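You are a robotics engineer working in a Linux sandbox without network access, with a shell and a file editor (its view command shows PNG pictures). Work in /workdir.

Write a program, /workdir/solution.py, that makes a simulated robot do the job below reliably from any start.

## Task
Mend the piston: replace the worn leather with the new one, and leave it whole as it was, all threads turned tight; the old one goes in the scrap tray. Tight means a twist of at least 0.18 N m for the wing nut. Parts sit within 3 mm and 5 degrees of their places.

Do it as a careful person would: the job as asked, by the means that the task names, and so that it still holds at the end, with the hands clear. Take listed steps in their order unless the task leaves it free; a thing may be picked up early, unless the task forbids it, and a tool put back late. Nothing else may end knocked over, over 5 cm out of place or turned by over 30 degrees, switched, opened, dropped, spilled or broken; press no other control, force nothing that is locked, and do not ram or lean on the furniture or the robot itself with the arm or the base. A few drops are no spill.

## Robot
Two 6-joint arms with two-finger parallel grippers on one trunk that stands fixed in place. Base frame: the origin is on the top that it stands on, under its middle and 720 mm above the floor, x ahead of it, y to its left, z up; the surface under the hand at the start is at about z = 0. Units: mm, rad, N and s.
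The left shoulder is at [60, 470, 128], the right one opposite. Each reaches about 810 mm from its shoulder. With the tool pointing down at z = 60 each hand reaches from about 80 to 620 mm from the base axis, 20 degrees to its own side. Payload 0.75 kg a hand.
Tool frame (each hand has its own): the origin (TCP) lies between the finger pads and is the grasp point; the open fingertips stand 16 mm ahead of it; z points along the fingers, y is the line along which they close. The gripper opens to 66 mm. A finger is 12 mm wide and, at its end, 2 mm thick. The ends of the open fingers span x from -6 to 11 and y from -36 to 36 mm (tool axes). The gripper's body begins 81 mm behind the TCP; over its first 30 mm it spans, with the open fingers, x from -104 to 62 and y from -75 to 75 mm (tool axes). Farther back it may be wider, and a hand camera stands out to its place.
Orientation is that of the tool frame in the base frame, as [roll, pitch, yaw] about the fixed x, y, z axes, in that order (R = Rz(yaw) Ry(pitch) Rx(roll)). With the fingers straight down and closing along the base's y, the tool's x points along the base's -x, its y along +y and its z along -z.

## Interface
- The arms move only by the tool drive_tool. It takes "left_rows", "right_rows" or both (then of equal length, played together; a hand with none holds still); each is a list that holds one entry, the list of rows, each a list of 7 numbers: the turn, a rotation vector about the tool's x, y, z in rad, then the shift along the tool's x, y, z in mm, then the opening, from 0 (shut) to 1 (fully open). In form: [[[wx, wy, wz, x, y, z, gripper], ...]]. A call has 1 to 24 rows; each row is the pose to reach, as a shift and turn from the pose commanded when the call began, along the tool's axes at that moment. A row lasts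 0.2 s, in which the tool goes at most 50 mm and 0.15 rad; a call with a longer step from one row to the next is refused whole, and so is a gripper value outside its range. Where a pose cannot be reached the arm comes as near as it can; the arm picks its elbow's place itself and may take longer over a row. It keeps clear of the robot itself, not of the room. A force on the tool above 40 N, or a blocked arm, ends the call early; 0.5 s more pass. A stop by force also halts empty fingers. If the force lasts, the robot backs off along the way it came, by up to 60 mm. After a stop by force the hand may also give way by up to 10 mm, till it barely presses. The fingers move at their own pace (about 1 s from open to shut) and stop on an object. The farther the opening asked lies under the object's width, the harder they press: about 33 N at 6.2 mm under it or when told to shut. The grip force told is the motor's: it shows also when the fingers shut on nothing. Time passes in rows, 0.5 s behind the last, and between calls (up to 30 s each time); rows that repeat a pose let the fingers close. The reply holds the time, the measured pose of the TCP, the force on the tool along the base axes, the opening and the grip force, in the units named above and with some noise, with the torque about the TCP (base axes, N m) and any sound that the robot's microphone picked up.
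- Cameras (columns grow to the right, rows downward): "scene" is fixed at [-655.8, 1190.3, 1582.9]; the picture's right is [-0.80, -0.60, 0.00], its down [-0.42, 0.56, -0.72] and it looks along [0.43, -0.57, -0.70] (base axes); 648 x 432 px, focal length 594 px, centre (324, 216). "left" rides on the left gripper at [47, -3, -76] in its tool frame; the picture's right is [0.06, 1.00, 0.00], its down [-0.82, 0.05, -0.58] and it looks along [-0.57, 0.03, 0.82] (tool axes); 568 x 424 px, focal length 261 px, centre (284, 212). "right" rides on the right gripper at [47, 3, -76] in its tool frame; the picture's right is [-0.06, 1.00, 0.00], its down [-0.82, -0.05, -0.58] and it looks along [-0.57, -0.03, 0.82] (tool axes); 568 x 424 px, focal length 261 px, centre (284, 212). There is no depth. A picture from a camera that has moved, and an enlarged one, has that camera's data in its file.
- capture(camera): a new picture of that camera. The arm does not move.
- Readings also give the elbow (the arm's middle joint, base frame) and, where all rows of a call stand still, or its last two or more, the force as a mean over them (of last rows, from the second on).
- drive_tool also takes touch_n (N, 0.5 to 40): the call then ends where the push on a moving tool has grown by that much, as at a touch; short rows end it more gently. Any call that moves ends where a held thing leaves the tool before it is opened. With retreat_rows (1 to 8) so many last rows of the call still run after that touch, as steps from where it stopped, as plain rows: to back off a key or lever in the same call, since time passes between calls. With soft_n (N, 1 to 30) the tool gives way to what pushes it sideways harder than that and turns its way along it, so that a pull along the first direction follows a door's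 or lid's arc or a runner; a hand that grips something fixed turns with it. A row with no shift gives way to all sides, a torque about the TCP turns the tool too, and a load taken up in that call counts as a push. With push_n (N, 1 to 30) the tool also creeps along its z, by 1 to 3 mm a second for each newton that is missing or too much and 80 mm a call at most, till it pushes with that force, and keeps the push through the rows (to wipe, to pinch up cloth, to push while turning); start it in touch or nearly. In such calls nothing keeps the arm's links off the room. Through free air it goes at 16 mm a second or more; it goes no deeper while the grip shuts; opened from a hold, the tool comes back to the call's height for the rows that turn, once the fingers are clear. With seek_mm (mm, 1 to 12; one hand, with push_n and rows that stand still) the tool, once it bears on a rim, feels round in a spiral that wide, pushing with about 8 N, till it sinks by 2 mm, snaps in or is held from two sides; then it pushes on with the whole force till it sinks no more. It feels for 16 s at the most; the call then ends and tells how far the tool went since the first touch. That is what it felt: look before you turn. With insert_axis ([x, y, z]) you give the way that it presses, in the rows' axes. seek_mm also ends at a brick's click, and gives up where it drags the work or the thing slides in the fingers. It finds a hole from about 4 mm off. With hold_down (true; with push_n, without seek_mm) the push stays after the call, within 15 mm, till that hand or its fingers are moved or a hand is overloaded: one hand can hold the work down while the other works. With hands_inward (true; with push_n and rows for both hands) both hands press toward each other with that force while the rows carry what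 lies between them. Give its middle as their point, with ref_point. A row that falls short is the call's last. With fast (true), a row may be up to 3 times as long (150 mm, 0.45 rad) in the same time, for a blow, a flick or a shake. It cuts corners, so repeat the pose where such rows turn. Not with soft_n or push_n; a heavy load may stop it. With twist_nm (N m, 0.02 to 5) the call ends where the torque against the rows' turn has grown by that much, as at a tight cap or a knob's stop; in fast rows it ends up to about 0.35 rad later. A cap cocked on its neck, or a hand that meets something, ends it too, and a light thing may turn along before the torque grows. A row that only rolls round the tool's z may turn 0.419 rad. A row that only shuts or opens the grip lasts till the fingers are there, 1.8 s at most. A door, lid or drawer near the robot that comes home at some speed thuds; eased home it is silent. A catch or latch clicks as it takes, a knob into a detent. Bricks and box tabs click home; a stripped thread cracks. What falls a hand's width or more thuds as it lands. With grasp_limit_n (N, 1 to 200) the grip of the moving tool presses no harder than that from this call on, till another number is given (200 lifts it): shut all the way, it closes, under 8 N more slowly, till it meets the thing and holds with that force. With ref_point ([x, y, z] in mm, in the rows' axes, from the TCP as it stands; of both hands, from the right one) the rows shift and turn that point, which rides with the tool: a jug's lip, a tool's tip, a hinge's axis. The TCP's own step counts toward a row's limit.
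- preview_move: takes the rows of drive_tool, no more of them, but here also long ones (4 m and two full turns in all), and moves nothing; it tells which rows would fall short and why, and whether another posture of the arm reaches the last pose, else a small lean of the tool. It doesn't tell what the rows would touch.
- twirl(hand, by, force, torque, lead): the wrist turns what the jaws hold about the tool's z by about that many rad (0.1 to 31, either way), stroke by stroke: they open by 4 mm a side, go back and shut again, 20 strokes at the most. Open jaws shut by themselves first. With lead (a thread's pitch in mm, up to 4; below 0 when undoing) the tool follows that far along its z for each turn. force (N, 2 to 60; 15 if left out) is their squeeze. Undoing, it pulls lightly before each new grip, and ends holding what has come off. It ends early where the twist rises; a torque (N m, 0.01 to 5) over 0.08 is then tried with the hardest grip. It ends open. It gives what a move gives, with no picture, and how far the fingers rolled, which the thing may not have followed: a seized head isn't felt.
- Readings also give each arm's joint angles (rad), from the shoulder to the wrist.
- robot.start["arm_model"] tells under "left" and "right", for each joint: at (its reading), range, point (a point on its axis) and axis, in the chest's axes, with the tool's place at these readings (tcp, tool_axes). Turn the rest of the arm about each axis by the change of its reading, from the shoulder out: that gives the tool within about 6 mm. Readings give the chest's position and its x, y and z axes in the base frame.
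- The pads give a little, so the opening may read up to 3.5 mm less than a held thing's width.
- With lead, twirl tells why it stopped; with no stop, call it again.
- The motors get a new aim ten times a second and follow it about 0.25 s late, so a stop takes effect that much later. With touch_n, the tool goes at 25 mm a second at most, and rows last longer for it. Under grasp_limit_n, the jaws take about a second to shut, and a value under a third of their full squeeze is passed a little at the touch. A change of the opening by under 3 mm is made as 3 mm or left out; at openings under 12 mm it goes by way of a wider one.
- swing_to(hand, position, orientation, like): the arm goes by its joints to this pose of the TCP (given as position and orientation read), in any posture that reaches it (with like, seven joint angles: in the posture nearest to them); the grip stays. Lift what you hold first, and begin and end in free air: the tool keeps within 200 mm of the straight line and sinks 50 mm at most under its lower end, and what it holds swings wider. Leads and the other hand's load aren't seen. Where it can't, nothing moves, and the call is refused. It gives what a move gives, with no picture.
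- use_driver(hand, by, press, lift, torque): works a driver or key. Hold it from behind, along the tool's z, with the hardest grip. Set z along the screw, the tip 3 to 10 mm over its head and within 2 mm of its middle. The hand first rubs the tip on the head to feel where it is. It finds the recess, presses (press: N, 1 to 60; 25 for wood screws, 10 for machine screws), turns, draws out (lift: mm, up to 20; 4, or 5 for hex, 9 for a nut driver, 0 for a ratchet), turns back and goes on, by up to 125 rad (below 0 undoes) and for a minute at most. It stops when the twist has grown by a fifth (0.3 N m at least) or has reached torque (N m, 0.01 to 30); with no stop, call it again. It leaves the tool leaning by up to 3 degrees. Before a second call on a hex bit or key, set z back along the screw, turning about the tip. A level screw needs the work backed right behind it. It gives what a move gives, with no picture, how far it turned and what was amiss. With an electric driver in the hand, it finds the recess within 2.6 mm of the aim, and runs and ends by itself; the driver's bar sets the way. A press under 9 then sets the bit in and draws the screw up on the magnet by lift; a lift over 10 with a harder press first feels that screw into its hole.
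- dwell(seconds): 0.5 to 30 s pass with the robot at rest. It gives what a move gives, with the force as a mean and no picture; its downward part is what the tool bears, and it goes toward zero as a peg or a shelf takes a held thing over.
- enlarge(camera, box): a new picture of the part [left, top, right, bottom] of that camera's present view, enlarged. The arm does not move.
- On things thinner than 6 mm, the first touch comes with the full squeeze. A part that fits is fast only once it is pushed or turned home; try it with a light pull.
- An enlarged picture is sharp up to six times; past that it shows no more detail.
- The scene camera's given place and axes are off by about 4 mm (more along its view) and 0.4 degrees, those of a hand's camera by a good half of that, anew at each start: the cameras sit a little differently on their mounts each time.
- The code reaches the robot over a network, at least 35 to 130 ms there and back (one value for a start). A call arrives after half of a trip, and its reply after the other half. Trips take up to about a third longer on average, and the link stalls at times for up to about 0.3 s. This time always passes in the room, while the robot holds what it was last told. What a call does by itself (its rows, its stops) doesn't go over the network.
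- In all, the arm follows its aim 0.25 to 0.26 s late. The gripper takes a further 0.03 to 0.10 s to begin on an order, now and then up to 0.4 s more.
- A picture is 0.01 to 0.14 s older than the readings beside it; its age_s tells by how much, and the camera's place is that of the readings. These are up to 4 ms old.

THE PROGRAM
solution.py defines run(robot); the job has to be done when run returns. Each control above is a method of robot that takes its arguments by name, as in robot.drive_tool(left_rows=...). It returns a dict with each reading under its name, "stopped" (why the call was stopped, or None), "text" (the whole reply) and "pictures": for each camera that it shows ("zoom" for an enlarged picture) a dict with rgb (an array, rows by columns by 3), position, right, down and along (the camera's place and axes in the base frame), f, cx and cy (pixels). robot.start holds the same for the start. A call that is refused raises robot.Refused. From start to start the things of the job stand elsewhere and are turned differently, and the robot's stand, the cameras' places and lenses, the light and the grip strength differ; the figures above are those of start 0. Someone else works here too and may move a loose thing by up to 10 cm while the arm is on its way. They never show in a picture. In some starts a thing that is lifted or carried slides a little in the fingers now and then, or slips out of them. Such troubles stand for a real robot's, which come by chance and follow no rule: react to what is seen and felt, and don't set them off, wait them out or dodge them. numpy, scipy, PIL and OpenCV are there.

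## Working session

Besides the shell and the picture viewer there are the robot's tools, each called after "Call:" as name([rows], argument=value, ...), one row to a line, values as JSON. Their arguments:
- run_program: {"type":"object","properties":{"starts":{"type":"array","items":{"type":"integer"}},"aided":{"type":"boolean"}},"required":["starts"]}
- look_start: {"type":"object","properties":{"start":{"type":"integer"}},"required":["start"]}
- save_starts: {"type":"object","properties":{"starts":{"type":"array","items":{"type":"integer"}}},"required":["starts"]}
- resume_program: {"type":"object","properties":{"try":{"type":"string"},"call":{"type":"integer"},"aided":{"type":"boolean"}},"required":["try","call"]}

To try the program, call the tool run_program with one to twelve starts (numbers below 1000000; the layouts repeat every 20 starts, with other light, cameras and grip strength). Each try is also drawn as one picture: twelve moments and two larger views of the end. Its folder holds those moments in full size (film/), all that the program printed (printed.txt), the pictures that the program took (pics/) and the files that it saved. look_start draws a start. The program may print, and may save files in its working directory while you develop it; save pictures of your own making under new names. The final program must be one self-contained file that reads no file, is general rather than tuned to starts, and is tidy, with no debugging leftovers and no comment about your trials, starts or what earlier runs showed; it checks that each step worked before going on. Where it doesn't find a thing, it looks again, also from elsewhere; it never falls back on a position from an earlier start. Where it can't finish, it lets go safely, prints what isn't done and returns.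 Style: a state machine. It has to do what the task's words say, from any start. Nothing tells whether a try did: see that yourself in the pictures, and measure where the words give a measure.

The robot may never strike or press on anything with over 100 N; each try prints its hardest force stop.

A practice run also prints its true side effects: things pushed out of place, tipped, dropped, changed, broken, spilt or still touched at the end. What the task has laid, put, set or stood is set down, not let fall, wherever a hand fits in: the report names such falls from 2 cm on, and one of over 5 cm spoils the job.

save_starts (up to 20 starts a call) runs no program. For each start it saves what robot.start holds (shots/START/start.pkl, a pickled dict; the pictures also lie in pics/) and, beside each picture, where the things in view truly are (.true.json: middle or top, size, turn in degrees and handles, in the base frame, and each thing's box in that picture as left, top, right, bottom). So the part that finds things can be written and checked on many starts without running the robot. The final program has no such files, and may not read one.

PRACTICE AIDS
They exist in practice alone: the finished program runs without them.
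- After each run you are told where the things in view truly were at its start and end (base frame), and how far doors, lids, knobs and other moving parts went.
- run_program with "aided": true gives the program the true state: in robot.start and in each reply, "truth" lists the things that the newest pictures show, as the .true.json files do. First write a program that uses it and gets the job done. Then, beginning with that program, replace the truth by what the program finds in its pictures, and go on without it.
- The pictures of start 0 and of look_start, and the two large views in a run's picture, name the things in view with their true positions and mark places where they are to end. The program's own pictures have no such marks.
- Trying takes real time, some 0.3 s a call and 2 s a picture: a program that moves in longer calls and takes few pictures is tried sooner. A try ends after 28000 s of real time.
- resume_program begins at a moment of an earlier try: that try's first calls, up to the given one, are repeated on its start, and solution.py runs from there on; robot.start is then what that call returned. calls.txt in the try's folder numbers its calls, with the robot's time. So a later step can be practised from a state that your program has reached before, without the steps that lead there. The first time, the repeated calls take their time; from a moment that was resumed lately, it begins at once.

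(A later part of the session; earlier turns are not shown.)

View /workdir/tmp/m0.png

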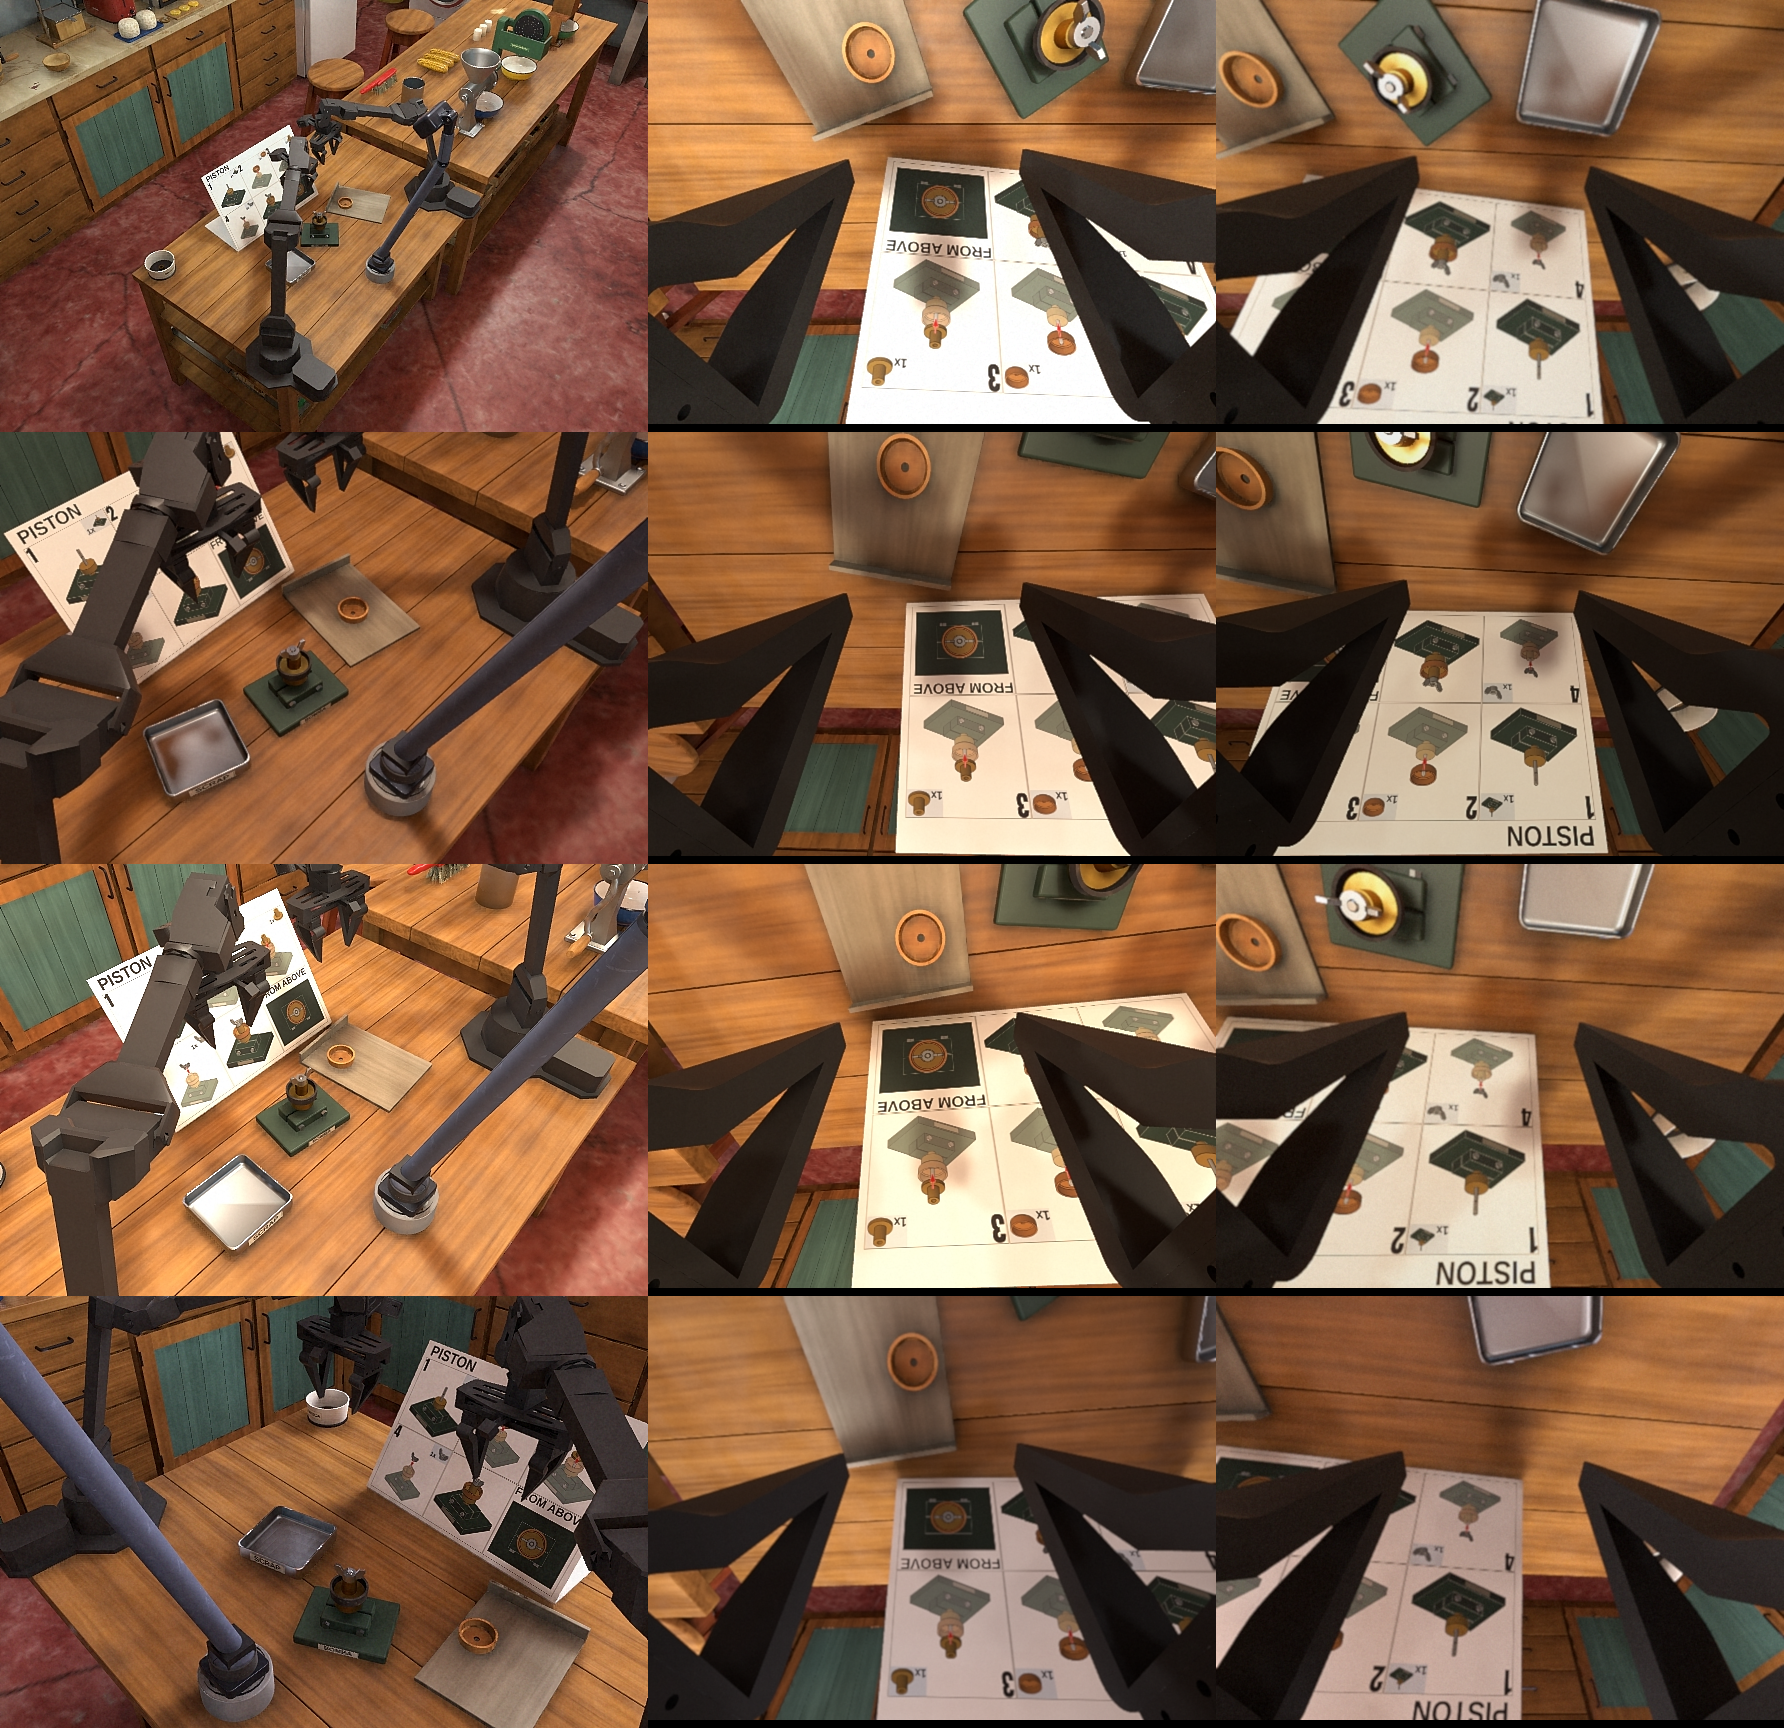

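View /workdir/tmp/m1.png

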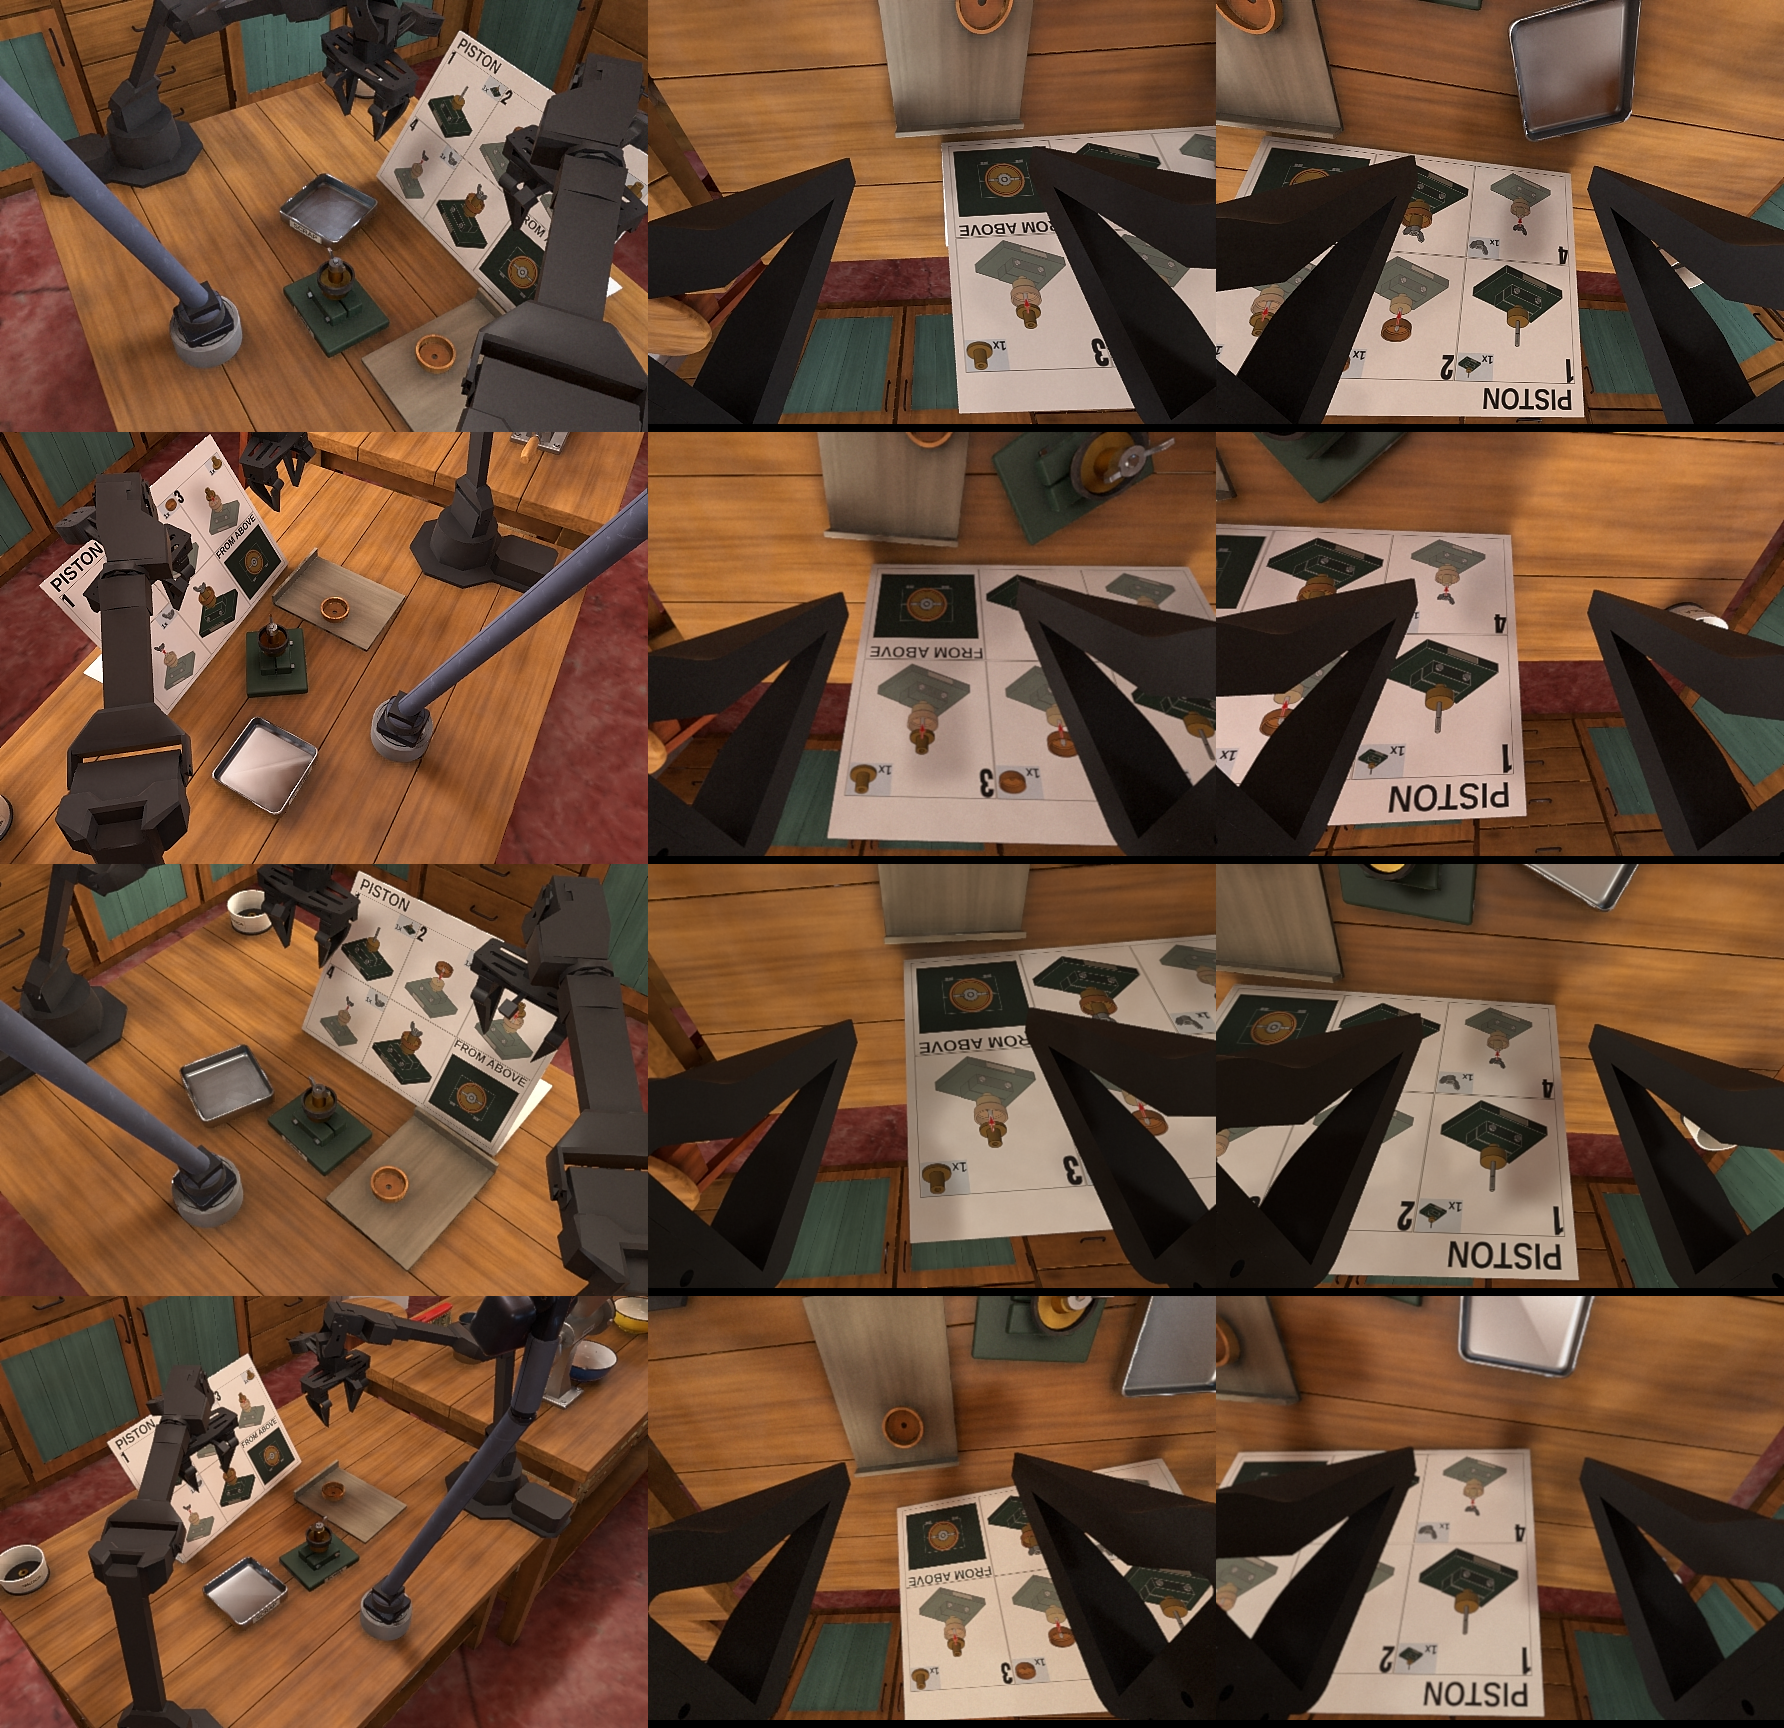

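```bash
cd /workdir; cat > solution.py <<'EOF'
import numpy as np
from scipy.spatial.transform import Rotation as Rot

def pose(r,h):
    return np.array(r[h+'_position'],float), Rot.from_euler('xyz',r[h+'_orientation']).as_matrix()
def down(yaw,tilt=0):
    return (Rot.from_euler('z',yaw)*Rot.from_euler('y',tilt)).as_matrix()@np.diag([-1.,1,-1])
class Arm:
    def __init__(s,robot,h):
        s.r=robot;s.h=h;s.p,s.R=pose(robot.start,h);s.g=1
    def go(s,p,R=None,g=None,**kw):
        R=s.R if R is None else R
        g=s.g if g is None else g
        d=s.R.T@(np.array(p)-s.p); w=Rot.from_matrix(s.R.T@R).as_rotvec()
        n=int(max(1,np.ceil(np.linalg.norm(d)/30),np.ceil(np.linalg.norm(w)/0.12)))
        rows=[[*(w*k/n),*(d*k/n),g] for k in range(1,n+1)]
        rows+= [rows[-1]]*2
        r=s.r.drive_tool(**{s.h+'_rows':[[list(map(float,x)) for x in rows]]},**kw)
        s.p=np.array(p,float);s.R=R;s.g=g
        print('cmd',s.p,np.round(Rot.from_matrix(R).as_euler('xyz'),3)); print(r['text']); print(list(r.keys()), list(r['pictures'].keys()))
        return r
def run(robot):
    T={t['name']:t for t in robot.start['truth']} if isinstance(robot.start['truth'],list) else robot.start['truth']
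    print(robot.start['truth'])
    c=np.array(T['wing nut']['centre'])
    sc=robot.start['pictures']['scene']
    def px(cam,P):
        d=np.array(P)-cam['position']
        return cam['cx']+cam['f']*d@cam['right']/(d@cam['along']),cam['cy']+cam['f']*d@cam['down']/(d@cam['along'])
    u,v=px(sc,c-[0,0,40]); robot.enlarge(camera='scene',box=[int(u-60),int(v-45),int(u+60),int(v+45)])
    R=Arm(robot,'right');L=Arm(robot,'left')
    L.go([250,250,276])
    R.go([c[0],c[1],220],down(0))
    r=robot.capture(camera='right'); print(r['text'])
    u,v=px(r['pictures']['right'],c); r=robot.enlarge(camera='right',box=[int(u-80),max(0,int(v-60)),int(u+80),max(0,int(v-60))+120]); print(r['text']); print({k:v for k,v in r['pictures']['zoom'].items() if k!='rgb'},r['pictures']['zoom']['rgb'].shape)
    R.go([c[0],c[1],160],down(0))
    r=robot.capture(camera='right')
    R.go([c[0],c[1]-80,160],down(np.pi/2))
    r=robot.capture(camera='right')
    R.go([c[0],c[1]-60,120],down(np.pi/2,-0.5))
    r=robot.capture(camera='right')
    u,v=px(r['pictures']['right'],c-[0,0,20]); r=robot.enlarge(camera='right',box=[int(u-100),max(0,int(v-75)),int(u+100),max(0,int(v-75))+150])
    r=robot.capture(camera='scene')
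    robot.enlarge(camera='scene',box=[0,0,324,216+40])
EOF
```

```text
(no output)
```

Call:
run_program(starts=[1], aided=true)

```text
start 1: the program ran to its end; ended at 13 s after 14 calls; force stops 0; side effects: none; picture: runs/002_start1/film.png
truly, at the start (base frame, mm): clamped piston rod middle [225.0, -10.0, 59.0], turned -100.0 degrees; new leather middle [275.0, -207.0, 17.0], turned -74.0 degrees; brass follower middle [225.0, -10.0, 89.0], turned -100.0 degrees; wing nut middle [225.0, -10.0, 115.0], turned -100.0 degrees; worn leather middle [225.0, -10.0, 79.0], turned -100.0 degrees; plunger scrap top [254.0, 171.0, 4.0], turned -108.0 degrees; spares board middle [289.0, -213.0, 15.0], turned -101.0 degrees; scrap tray middle [254.0, 171.0, 14.0], turned -108.0 degrees; piston leaflet middle [533.0, -6.0, 133.0], turned -88.0 degrees
truly, at the end (base frame, mm): clamped piston rod middle [225.0, -10.0, 59.0], turned -100.0 degrees; new leather middle [275.0, -207.0, 17.0], turned -74.0 degrees; brass follower middle [225.0, -10.0, 89.0], turned -100.0 degrees; wing nut middle [225.0, -10.0, 115.0], turned -100.0 degrees; worn leather middle [225.0, -10.0, 79.0], turned -100.0 degrees; plunger scrap top [254.0, 171.0, 4.0], turned -108.0 degrees; spares board middle [289.0, -213.0, 15.0], turned -101.0 degrees; scrap tray middle [254.0, 171.0, 14.0], turned -108.0 degrees; piston leaflet middle [533.0, -6.0, 133.0], turned -88.0 degrees
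width: 66.0
left_finger_force: 0.1
left_joint angles: [0.855, -0.206, 0.0, 1.646, 0.003, 1.719, 0.855]
left_elbow: [57.9, 471.9, 434.1]
right_position: [225.7, -87.9, 151.7]
right_orientation: [3.138, -0.021, -1.569]
right_wrist_force: [2.0, 5.4, 0.4]
right_mean force: [2.31, 6.84, 0.87]
right_moment: [-0.02, -0.03, -0.01]
right_gripper_width: 66.0
right_finger_force: 0.1
right_joint angles: [1.164, 0.227, 0.0, 1.529, -0.005, 1.405, -0.407]
right_elbow: [110.0, -354.9, 407.1]
right joints allow a turn about the tool's z of: [3.316, -2.618]
chest position: [0.1, 0.1, 127.9]
chest axes: [[1.0, 0.0, 0.0], [0.0, 1.0, 0.0], [0.0, 0.0, 1.0]]
['stopped', 'text', 'clock', 'left_position', 'left_orientation', 'left_wrist_force', 'left_mean force', 'left_moment', 'left_gripper_width', 'left_finger_force', 'left_joint angles', 'left_elbow', 'right_position', 'right_orientation', 'right_wrist_force', 'right_mean force', 'right_moment', 'right_gripper_width', 'right_finger_force', 'right_joint angles', 'right_elbow', "right joints allow a turn about the tool's z of", 'chest position', 'chest axes', 'truth', 'pictures'] []
cmd [225. -70. 120.] [-3.142  0.5   -1.571]
clock: 12.4
left_position: [250.0, 250.1, 273.6]
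left_orientation: [3.131, -0.012, -3.141]
left_wrist_force: [1.6, -2.6, 0.8]
left_mean force: [1.29, -2.33, 1.07]
left_moment: [0.03, 0.03, 0.02]
left_gripper_width: 66.0
left_finger_force: 0.0
left_joint angles: [0.855, -0.208, 0.0, 1.646, 0.003, 1.719, 0.855]
left_elbow: [57.9, 472.8, 434.1]
right_position: [225.0, -70.7, 112.2]
right_orientation: [3.138, 0.473, -1.569]
right_wrist_force: [1.9, 6.2, 0.0]
right_mean force: [2.64, 4.99, -0.17]
right_moment: [-0.09, 0.05, 0.02]
right_gripper_width: 66.0
right_finger_force: 0.1
right_joint angles: [1.077, 0.073, 0.0, 1.957, 0.34, 0.721, -0.71]
right_elbow: [99.0, -398.1, 423.0]
right joints allow a turn about the tool's z of: [3.665, -2.269]
chest position: [0.1, 0.1, 127.9]
chest axes: [[1.0, 0.0, 0.0], [0.0, 1.0, 0.0], [0.0, 0.0, 1.0]]
['stopped', 'text', 'clock', 'left_position', 'left_orientation', 'left_wrist_force', 'left_mean force', 'left_moment', 'left_gripper_width', 'left_finger_force', 'left_joint angles', 'left_elbow', 'right_position', 'right_orientation', 'right_wrist_force', 'right_mean force', 'right_moment', 'right_gripper_width', 'right_finger_force', 'right_joint angles', 'right_elbow', "right joints allow a turn about the tool's z of", 'chest position', 'chest axes', 'truth', 'pictures'] []
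```

```bash
cd /workdir; ls -R runs/002_start1; cat runs/002_start1/calls.txt | cut -c1-250; head -c 5000 runs/002_start1/printed.txt
```

```text
runs/002_start1:
calls.txt
film
film.png
pics
printed.txt
solution.py

runs/002_start1/film:
00_0s.png
01_0s.png
02_5s.png
03_5s.png
04_5s.png
05_10s.png
06_10s.png
07_13s.png
08_13s.png
09_13s.png
10_13s.png
11_13s.png

runs/002_start1/pics:
000_left.json
000_left.png
000_right.json
000_right.png
000_scene.json
000_scene.png
001_zoom.json
001_zoom.png
004_right.json
004_right.png
005_zoom.json
005_zoom.png
008_right.json
008_right.png
011_right.json
011_right.png
013_right.json
013_right.png
014_zoom.json
014_zoom.png
015_scene.json
015_scene.png
016_zoom.json
016_zoom.png
1 0.1 s enlarge
2 2.5 s drive_tool
3 4.9 s drive_tool
4 5.0 s capture
5 5.0 s enlarge
6 6.4 s drive_tool
7 6.5 s capture
8 10.3 s drive_tool
9 10.4 s capture
10 12.4 s drive_tool
11 12.5 s capture
12 12.6 s enlarge
13 12.7 s capture
14 12.8 s enlarge
[{'name': 'clamped piston rod', 'centre': [225.0, -10.0, 59.0], 'size': [140.0, 110.0, 118.0], 'yaw': -100.0, 'tilt': 0, 'foot_top_z': [0.0, 118.0]}, {'name': 'new leather', 'centre': [275.0, -207.0, 17.0], 'size': [56.0, 56.0, 18.0], 'yaw': -74.0, 'tilt': 0, 'foot_top_z': [8.0, 26.0]}, {'name': 'brass follower', 'centre': [225.0, -10.0, 89.0], 'size': [44.0, 44.0, 30.0], 'yaw': -100.0, 'tilt': 0, 'foot_top_z': [74.0, 104.0]}, {'name': 'wing nut', 'centre': [225.0, -10.0, 115.0], 'size': [46.0, 19.0, 22.0], 'yaw': -100.0, 'tilt': 0, 'foot_top_z': [104.0, 126.0]}, {'name': 'worn leather', 'centre': [225.0, -10.0, 79.0], 'size': [56.0, 56.0, 18.0], 'yaw': -100.0, 'tilt': 0, 'foot_top_z': [70.0, 88.0]}, {'name': 'plunger scrap', 'top': [254.0, 171.0, 4.0], 'size': [124.0, 124.0], 'yaw': -108.0}, {'name': 'spares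 board', 'centre': [289.0, -213.0, 15.0], 'size': [160.0, 220.0, 30.0], 'yaw': -101.0, 'tilt': 0, 'foot_top_z': [0.0, 30.0]}, {'name': 'scrap tray', 'centre': [254.0, 171.0, 14.0], 'size': [130.0, 130.0, 28.0], 'yaw': -108.0, 'tilt': 0, 'foot_top_z': [0.0, 28.0]}, {'name': 'piston leaflet', 'centre': [533.0, -6.0, 133.0], 'size': [420.0, 193.0, 265.0], 'yaw': -88.0, 'tilt': 0, 'foot_top_z': [0.0, 265.0]}]
cmd [250. 250. 276.] [ 3.131 -0.007  3.141]
clock: 2.5
left_position: [250.4, 249.2, 273.7]
left_orientation: [3.129, -0.014, 3.14]
left_wrist_force: [2.8, -3.1, 1.5]
left_mean force: [2.7, -3.12, 2.38]
left_moment: [0.08, 0.08, 0.03]
left_gripper_width: 66.0
left_finger_force: 0.1
left_joint angles: [0.857, -0.202, 0.0, 1.642, 0.003, 1.721, 0.855]
left_elbow: [58.9, 472.0, 434.0]
right_position: [309.0, -173.3, 277.5]
right_orientation: [-3.133, -0.009, -3.14]
right_wrist_force: [-1.4, -2.0, -1.4]
right_mean force: [-0.86, -1.18, -1.45]
right_moment: [0.1, -0.07, 0.01]
right_gripper_width: 66.0
right_finger_force: 0.1
right_joint angles: [0.873, 0.122, 0.0, 1.251, 0.0, 1.78, 0.871]
right_elbow: [120.9, -396.9, 418.9]
left joints allow a turn about the tool's z of: [3.84, -2.094]
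chest position: [0.1, 0.1, 127.9]
chest axes: [[1.0, 0.0, 0.0], [0.0, 1.0, 0.0], [0.0, 0.0, 1.0]]
['stopped', 'text', 'clock', 'left_position', 'left_orientation', 'left_wrist_force', 'left_mean force', 'left_moment', 'left_gripper_width', 'left_finger_force', 'left_joint angles', 'left_elbow', 'right_position', 'right_orientation', 'right_wrist_force', 'right_mean force', 'right_moment', 'right_gripper_width', 'right_finger_force', 'right_joint angles', 'right_elbow', "left joints allow a turn about the tool's z of", 'chest position', 'chest axes', 'truth', 'pictures'] []
cmd [225. -10. 220.] [3.142 0.    3.142]
clock: 4.9
left_position: [250.3, 249.5, 273.5]
left_orientation: [3.129, -0.014, 3.14]
left_wrist_force: [2.5, -3.3, 2.2]
left_mean force: [2.49, -3.37, 2.11]
left_moment: [0.08, 0.04, 0.05]
left_gripper_width: 66.0
left_finger_force: 0.1
left_joint angles: [0.857, -0.204, 0.0, 1.642, 0.003, 1.721, 0.855]
left_elbow: [57.9, 471.9, 434.1]
right_position: [225.1, -11.8, 220.8]
right_orientation: [-3.14, 0.005, -3.14]
right_wrist_force: [-3.5, -9.3, -4.3]
right_mean force: [-2.75, -8.54, -4.11]
right_moment: [0.15, -0.01, 0.04]
right_gripper_width: 66.0
right_finger_force: 0.1
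right_joint angles: [1.227, 0.482, 0.0, 0.906, -0.005, 1.752, 1.223]
right_elbow: [125.0, -289.0, 365.9]
right joints allow a turn about the tool's z of: [1.745, -4.189]
chest position: [0.1, 0.1, 127.9]
chest axes: [[1.0, 0.0, 0.0], [0.0, 1.0, 0.0], [0.0, 0.0, 1.0]]
['stopped', 'text', 'clock', 'left_position', 'left_orientation', 'left_wrist_force', 'left_mean force', 'left_moment', 'left_gripper_width', 'left_finger_force', 'left_joint angles', 'left_elbow', 'right_position', 'right_orientation', 'right_wrist_force', 'right_mean force', 'right_moment', 'right_gripper_width', 'right_finger_force', 'right_joint angles', 'right_elbow', "right joints allow a turn about the tool's z of", 'chest position', 'chest axes', 'truth', 'pictures'] []
taken
3.53 times; it has an f, cx and cy of its own
{'position': array([177.7, -10. , 295.7]), 'right': array([ 0.0572,  0.9983, -0.0013]), 'down': array([ 0.8136, -0.0459,  0.5796]), 'along': array([ 0.5786, -0.0343, -0.8149]), 'f': 920.9, 'cx': 269.9, 'cy': 561.8, 'age_s': 0.031} (424, 568, 3)
cmd [225. -10. 160.] [3.142 0.    3.142]
clock: 6.4
left_position: [250.3, 249.6, 273.5]
left_orientation: [3.131, -0.014, 3.14]
left_wrist_force: [1.4, -2.9, 2.2]
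left_mean force: [2.43, -3.41, 1.89]
left_moment: [0.06, 0.07, 0.0]
left_gripper_width: 66.0
left_finger_force: 0.1
left_joint angles: [0.857, -0.204, 0.0, 1.644, 0.003, 1.721, 0.855]
left_elbow: [57.9, 471.9, 434.1]
right_position: [226.0, -8.5, 158.5]
right_orientation: [-3.133, 0.004, -3.138]
right_wrist_force: [1.4, 5.5, 3.0]
right_mean force: [1.8, 4.3, 2.27]
right_moment: [-0.13, 0.05, 0.01]
right_gripper_width: 66.0
right_finger_force: 0.0
right_joint angles: [1.227, 0.483, 0.0, 1.114, -0.005, 1.552, 1.223]
right_elbow: [125.0, -289.0, 365.9]
right joi
```

View /workdir/runs/002_start1/film.png

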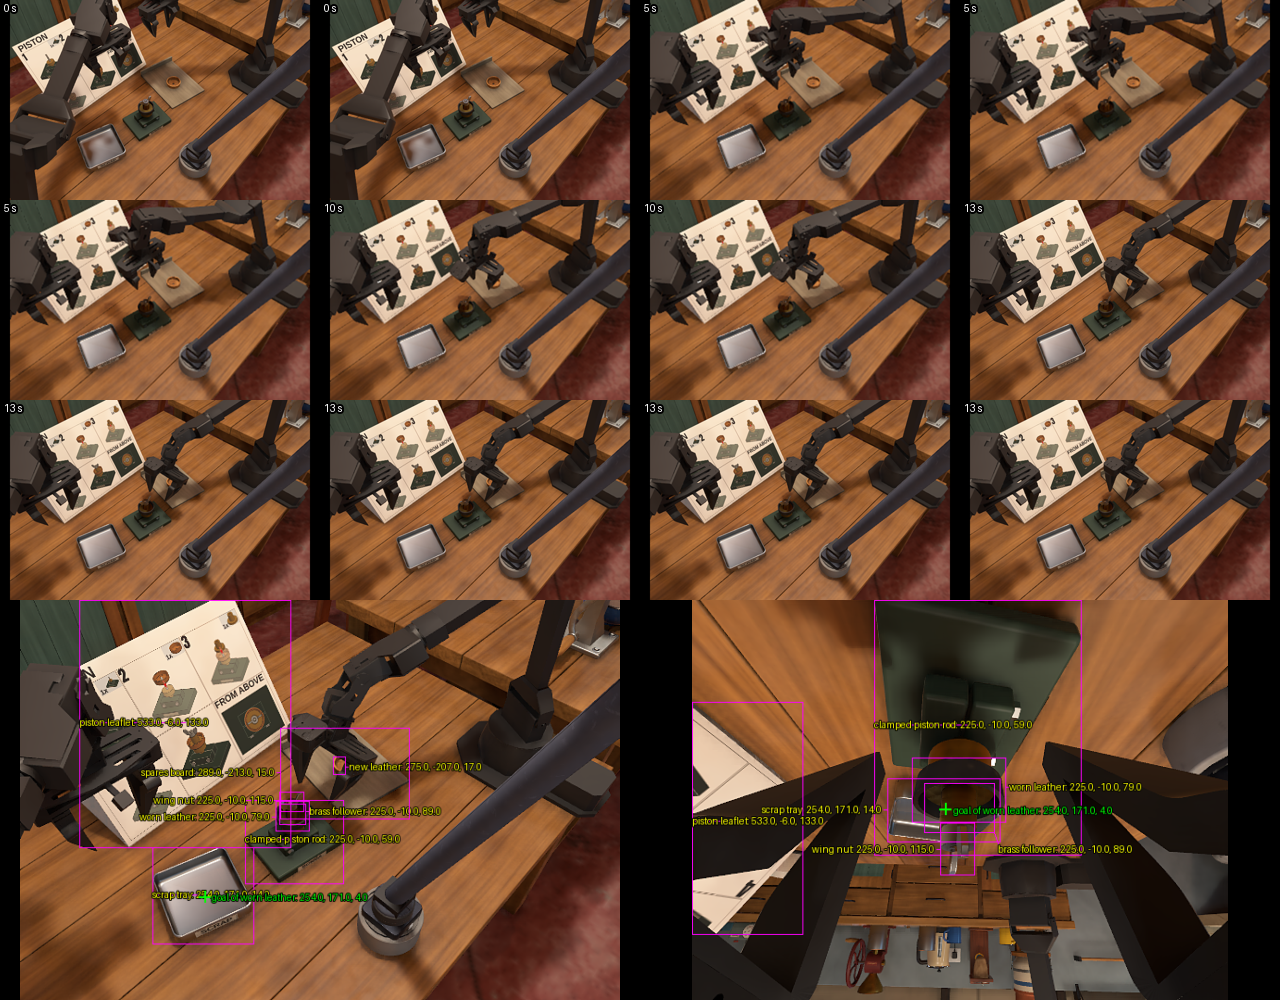

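```bash
cd /workdir; cat > mont.py <<'EOF'
import sys
from PIL import Image, ImageDraw
def mont(files,out,cols=3,w=568,h=424):
    rows=(len(files)+cols-1)//cols
    W=Image.new('RGB',(w*cols,h*rows))
    for i,f in enumerate(files):
        im=Image.open(f).convert('RGB'); im.thumbnail((w,h)); 
        ImageDraw.Draw(im).text((3,3),f[-28:],fill=(0,255,255))
        W.paste(im,(w*(i%cols),h*(i//cols)))
    W.save(out)
if __name__=='__main__':
    mont(sys.argv[3:],sys.argv[1],int(sys.argv[2]))
EOF
cd runs/002_start1/pics; python3 ../../../mont.py ../../../tmp/a.png 3 001_zoom.png 004_right.png 005_zoom.png 008_right.png 011_right.png 013_right.png 014_zoom.png 015_scene.png 016_zoom.png
```

```text
(no output)
```

View /workdir/tmp/a.png

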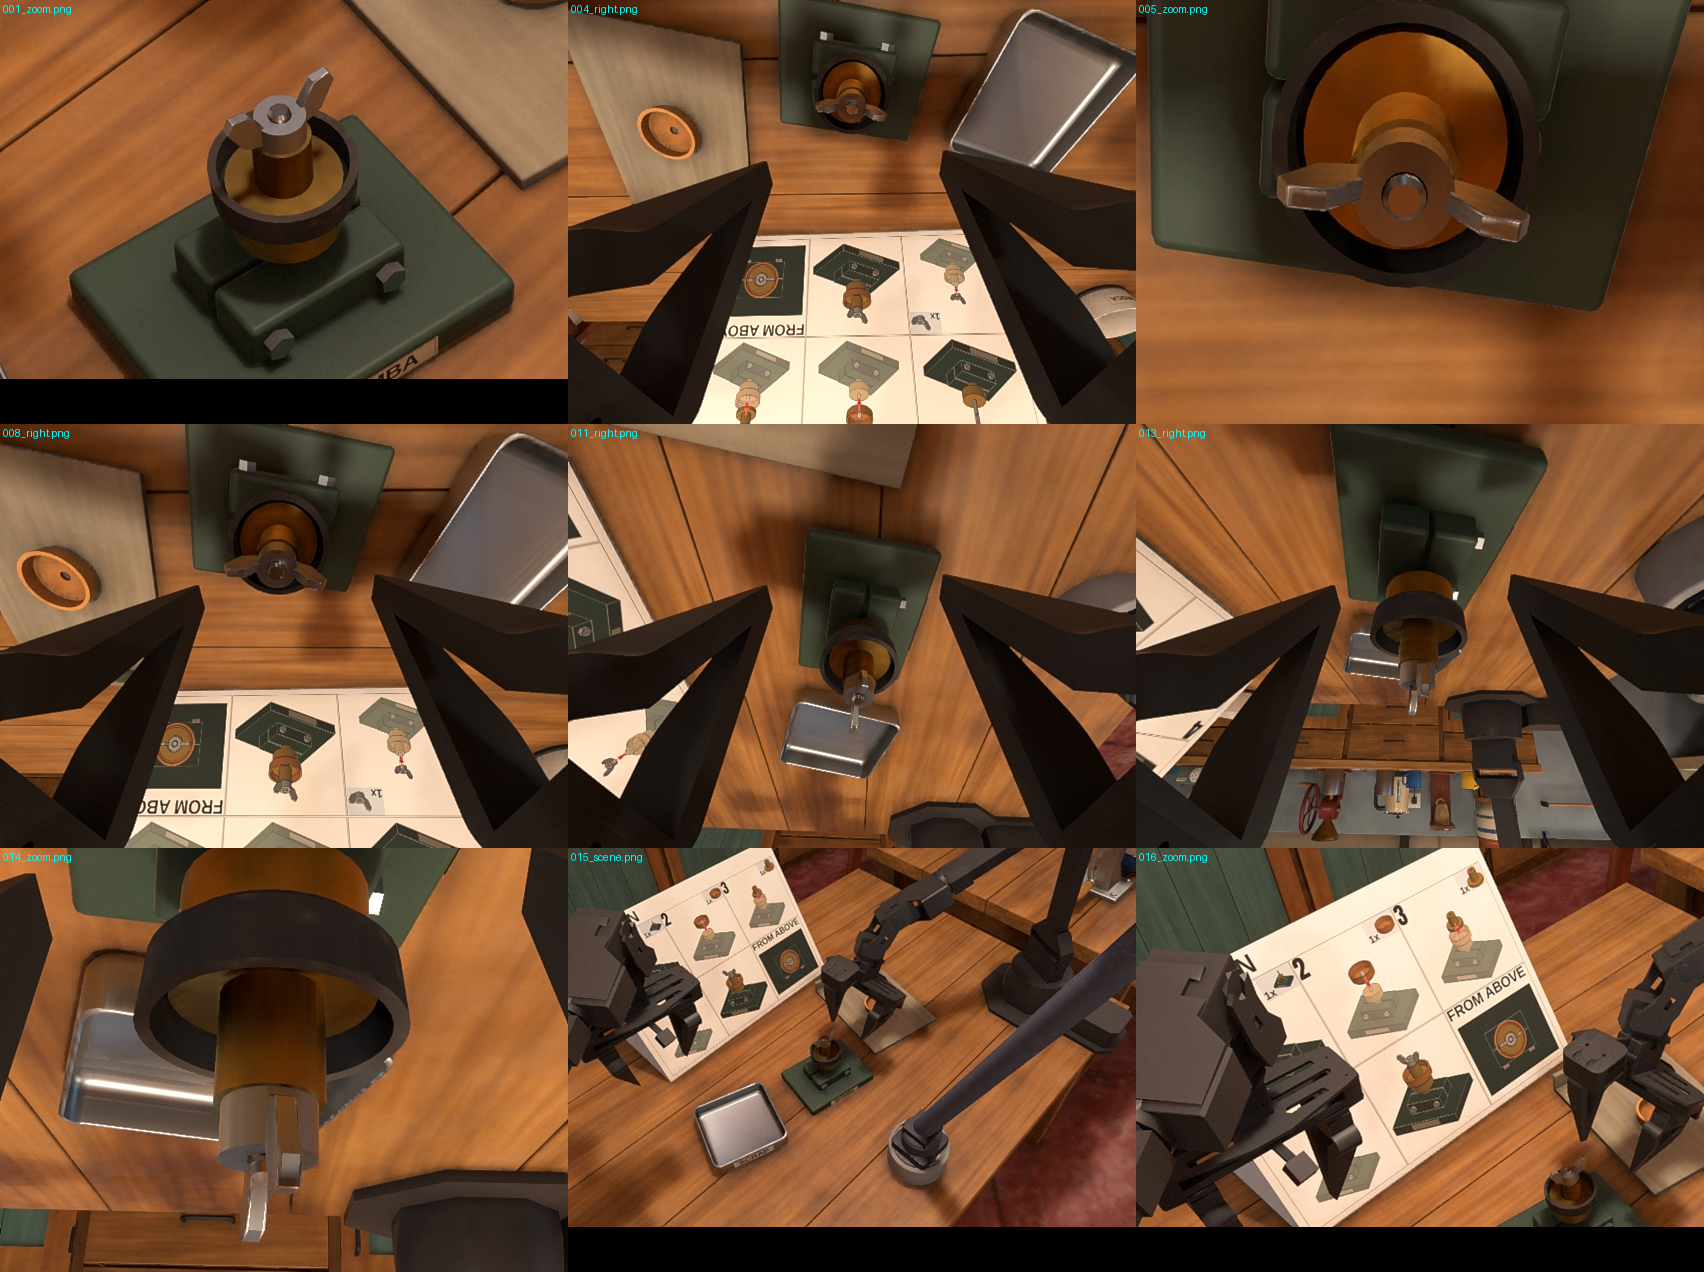

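```bash
cd /workdir; ls; ls runs; cat runs/002_start1/pics/0{04,08,11,13}_right.json; echo; cat runs/002_start1/pics/0{01,05,14}_zoom.json; python3 -c "import cv2,scipy,numpy;print(cv2.__version__,scipy.__version__,numpy.__version__)"; pip list 2>/dev/null | head -40
```

```text
mont.py
pics
runs
shots
solution.py
start0
tmp
002_start1
{"position": [177.7, -10.0, 295.7], "right": [0.0573, 0.9983, -0.0013], "down": [0.8136, -0.0459, 0.5796], "along": [0.5786, -0.0343, -0.8149], "f": 260.6, "cx": 284.0, "cy": 212.0, "age_s": 0.018}{"position": [179.0, -6.4, 233.7], "right": [0.0562, 0.9984, -0.0087], "down": [0.8149, -0.0409, 0.5782], "along": [0.5769, -0.0396, -0.8159], "f": 260.6, "cx": 284.0, "cy": 212.0, "age_s": 0.025}{"position": [223.3, -134.8, 227.7], "right": [-0.9983, 0.0587, 0.0012], "down": [0.0494, 0.8284, 0.5579], "along": [0.0318, 0.557, -0.8298], "f": 260.6, "cx": 284.0, "cy": 212.0, "age_s": 0.034}{"position": [222.5, -147.8, 157.7], "right": [-0.9983, 0.0484, 0.0305], "down": [0.0495, 0.4651, 0.8838], "along": [0.0286, 0.8839, -0.4667], "f": 260.6, "cx": 284.0, "cy": 212.0, "age_s": 0.029}
{"position": [-195.6, 358.4, 778.1], "right": [-0.7191, -0.6949, 0.0], "down": [-0.5286, 0.547, -0.6491], "along": [0.4511, -0.4668, -0.7607], "f": 2719.7, "cx": 468.0, "cy": 120.0, "age_s": 0.079}{"position": [177.7, -10.0, 295.7], "right": [0.0572, 0.9983, -0.0013], "down": [0.8136, -0.0459, 0.5796], "along": [0.5786, -0.0343, -0.8149], "f": 920.9, "cx": 269.9, "cy": 561.8, "age_s": 0.031}{"position": [222.5, -147.8, 157.7], "right": [-0.9983, 0.0484, 0.0305], "down": [0.0496, 0.4651, 0.8838], "along": [0.0286, 0.8839, -0.4667], "f": 736.7, "cx": 275.5, "cy": 169.6, "age_s": 0.03}4.12.0 1.16.1 2.3.5
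```

View /workdir/runs/002_start1/pics/001_zoom.png

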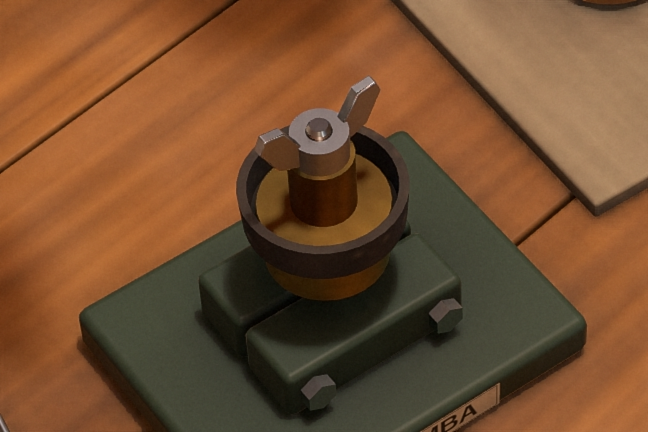

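```bash
cd /workdir; python3 -c "
from mont import mont
mont([f'shots/{s}/pics/000_scene.png' for s in range(8,20)],'tmp/a.png',4,w=432,h=288)
"
```

```text
(no output)
```

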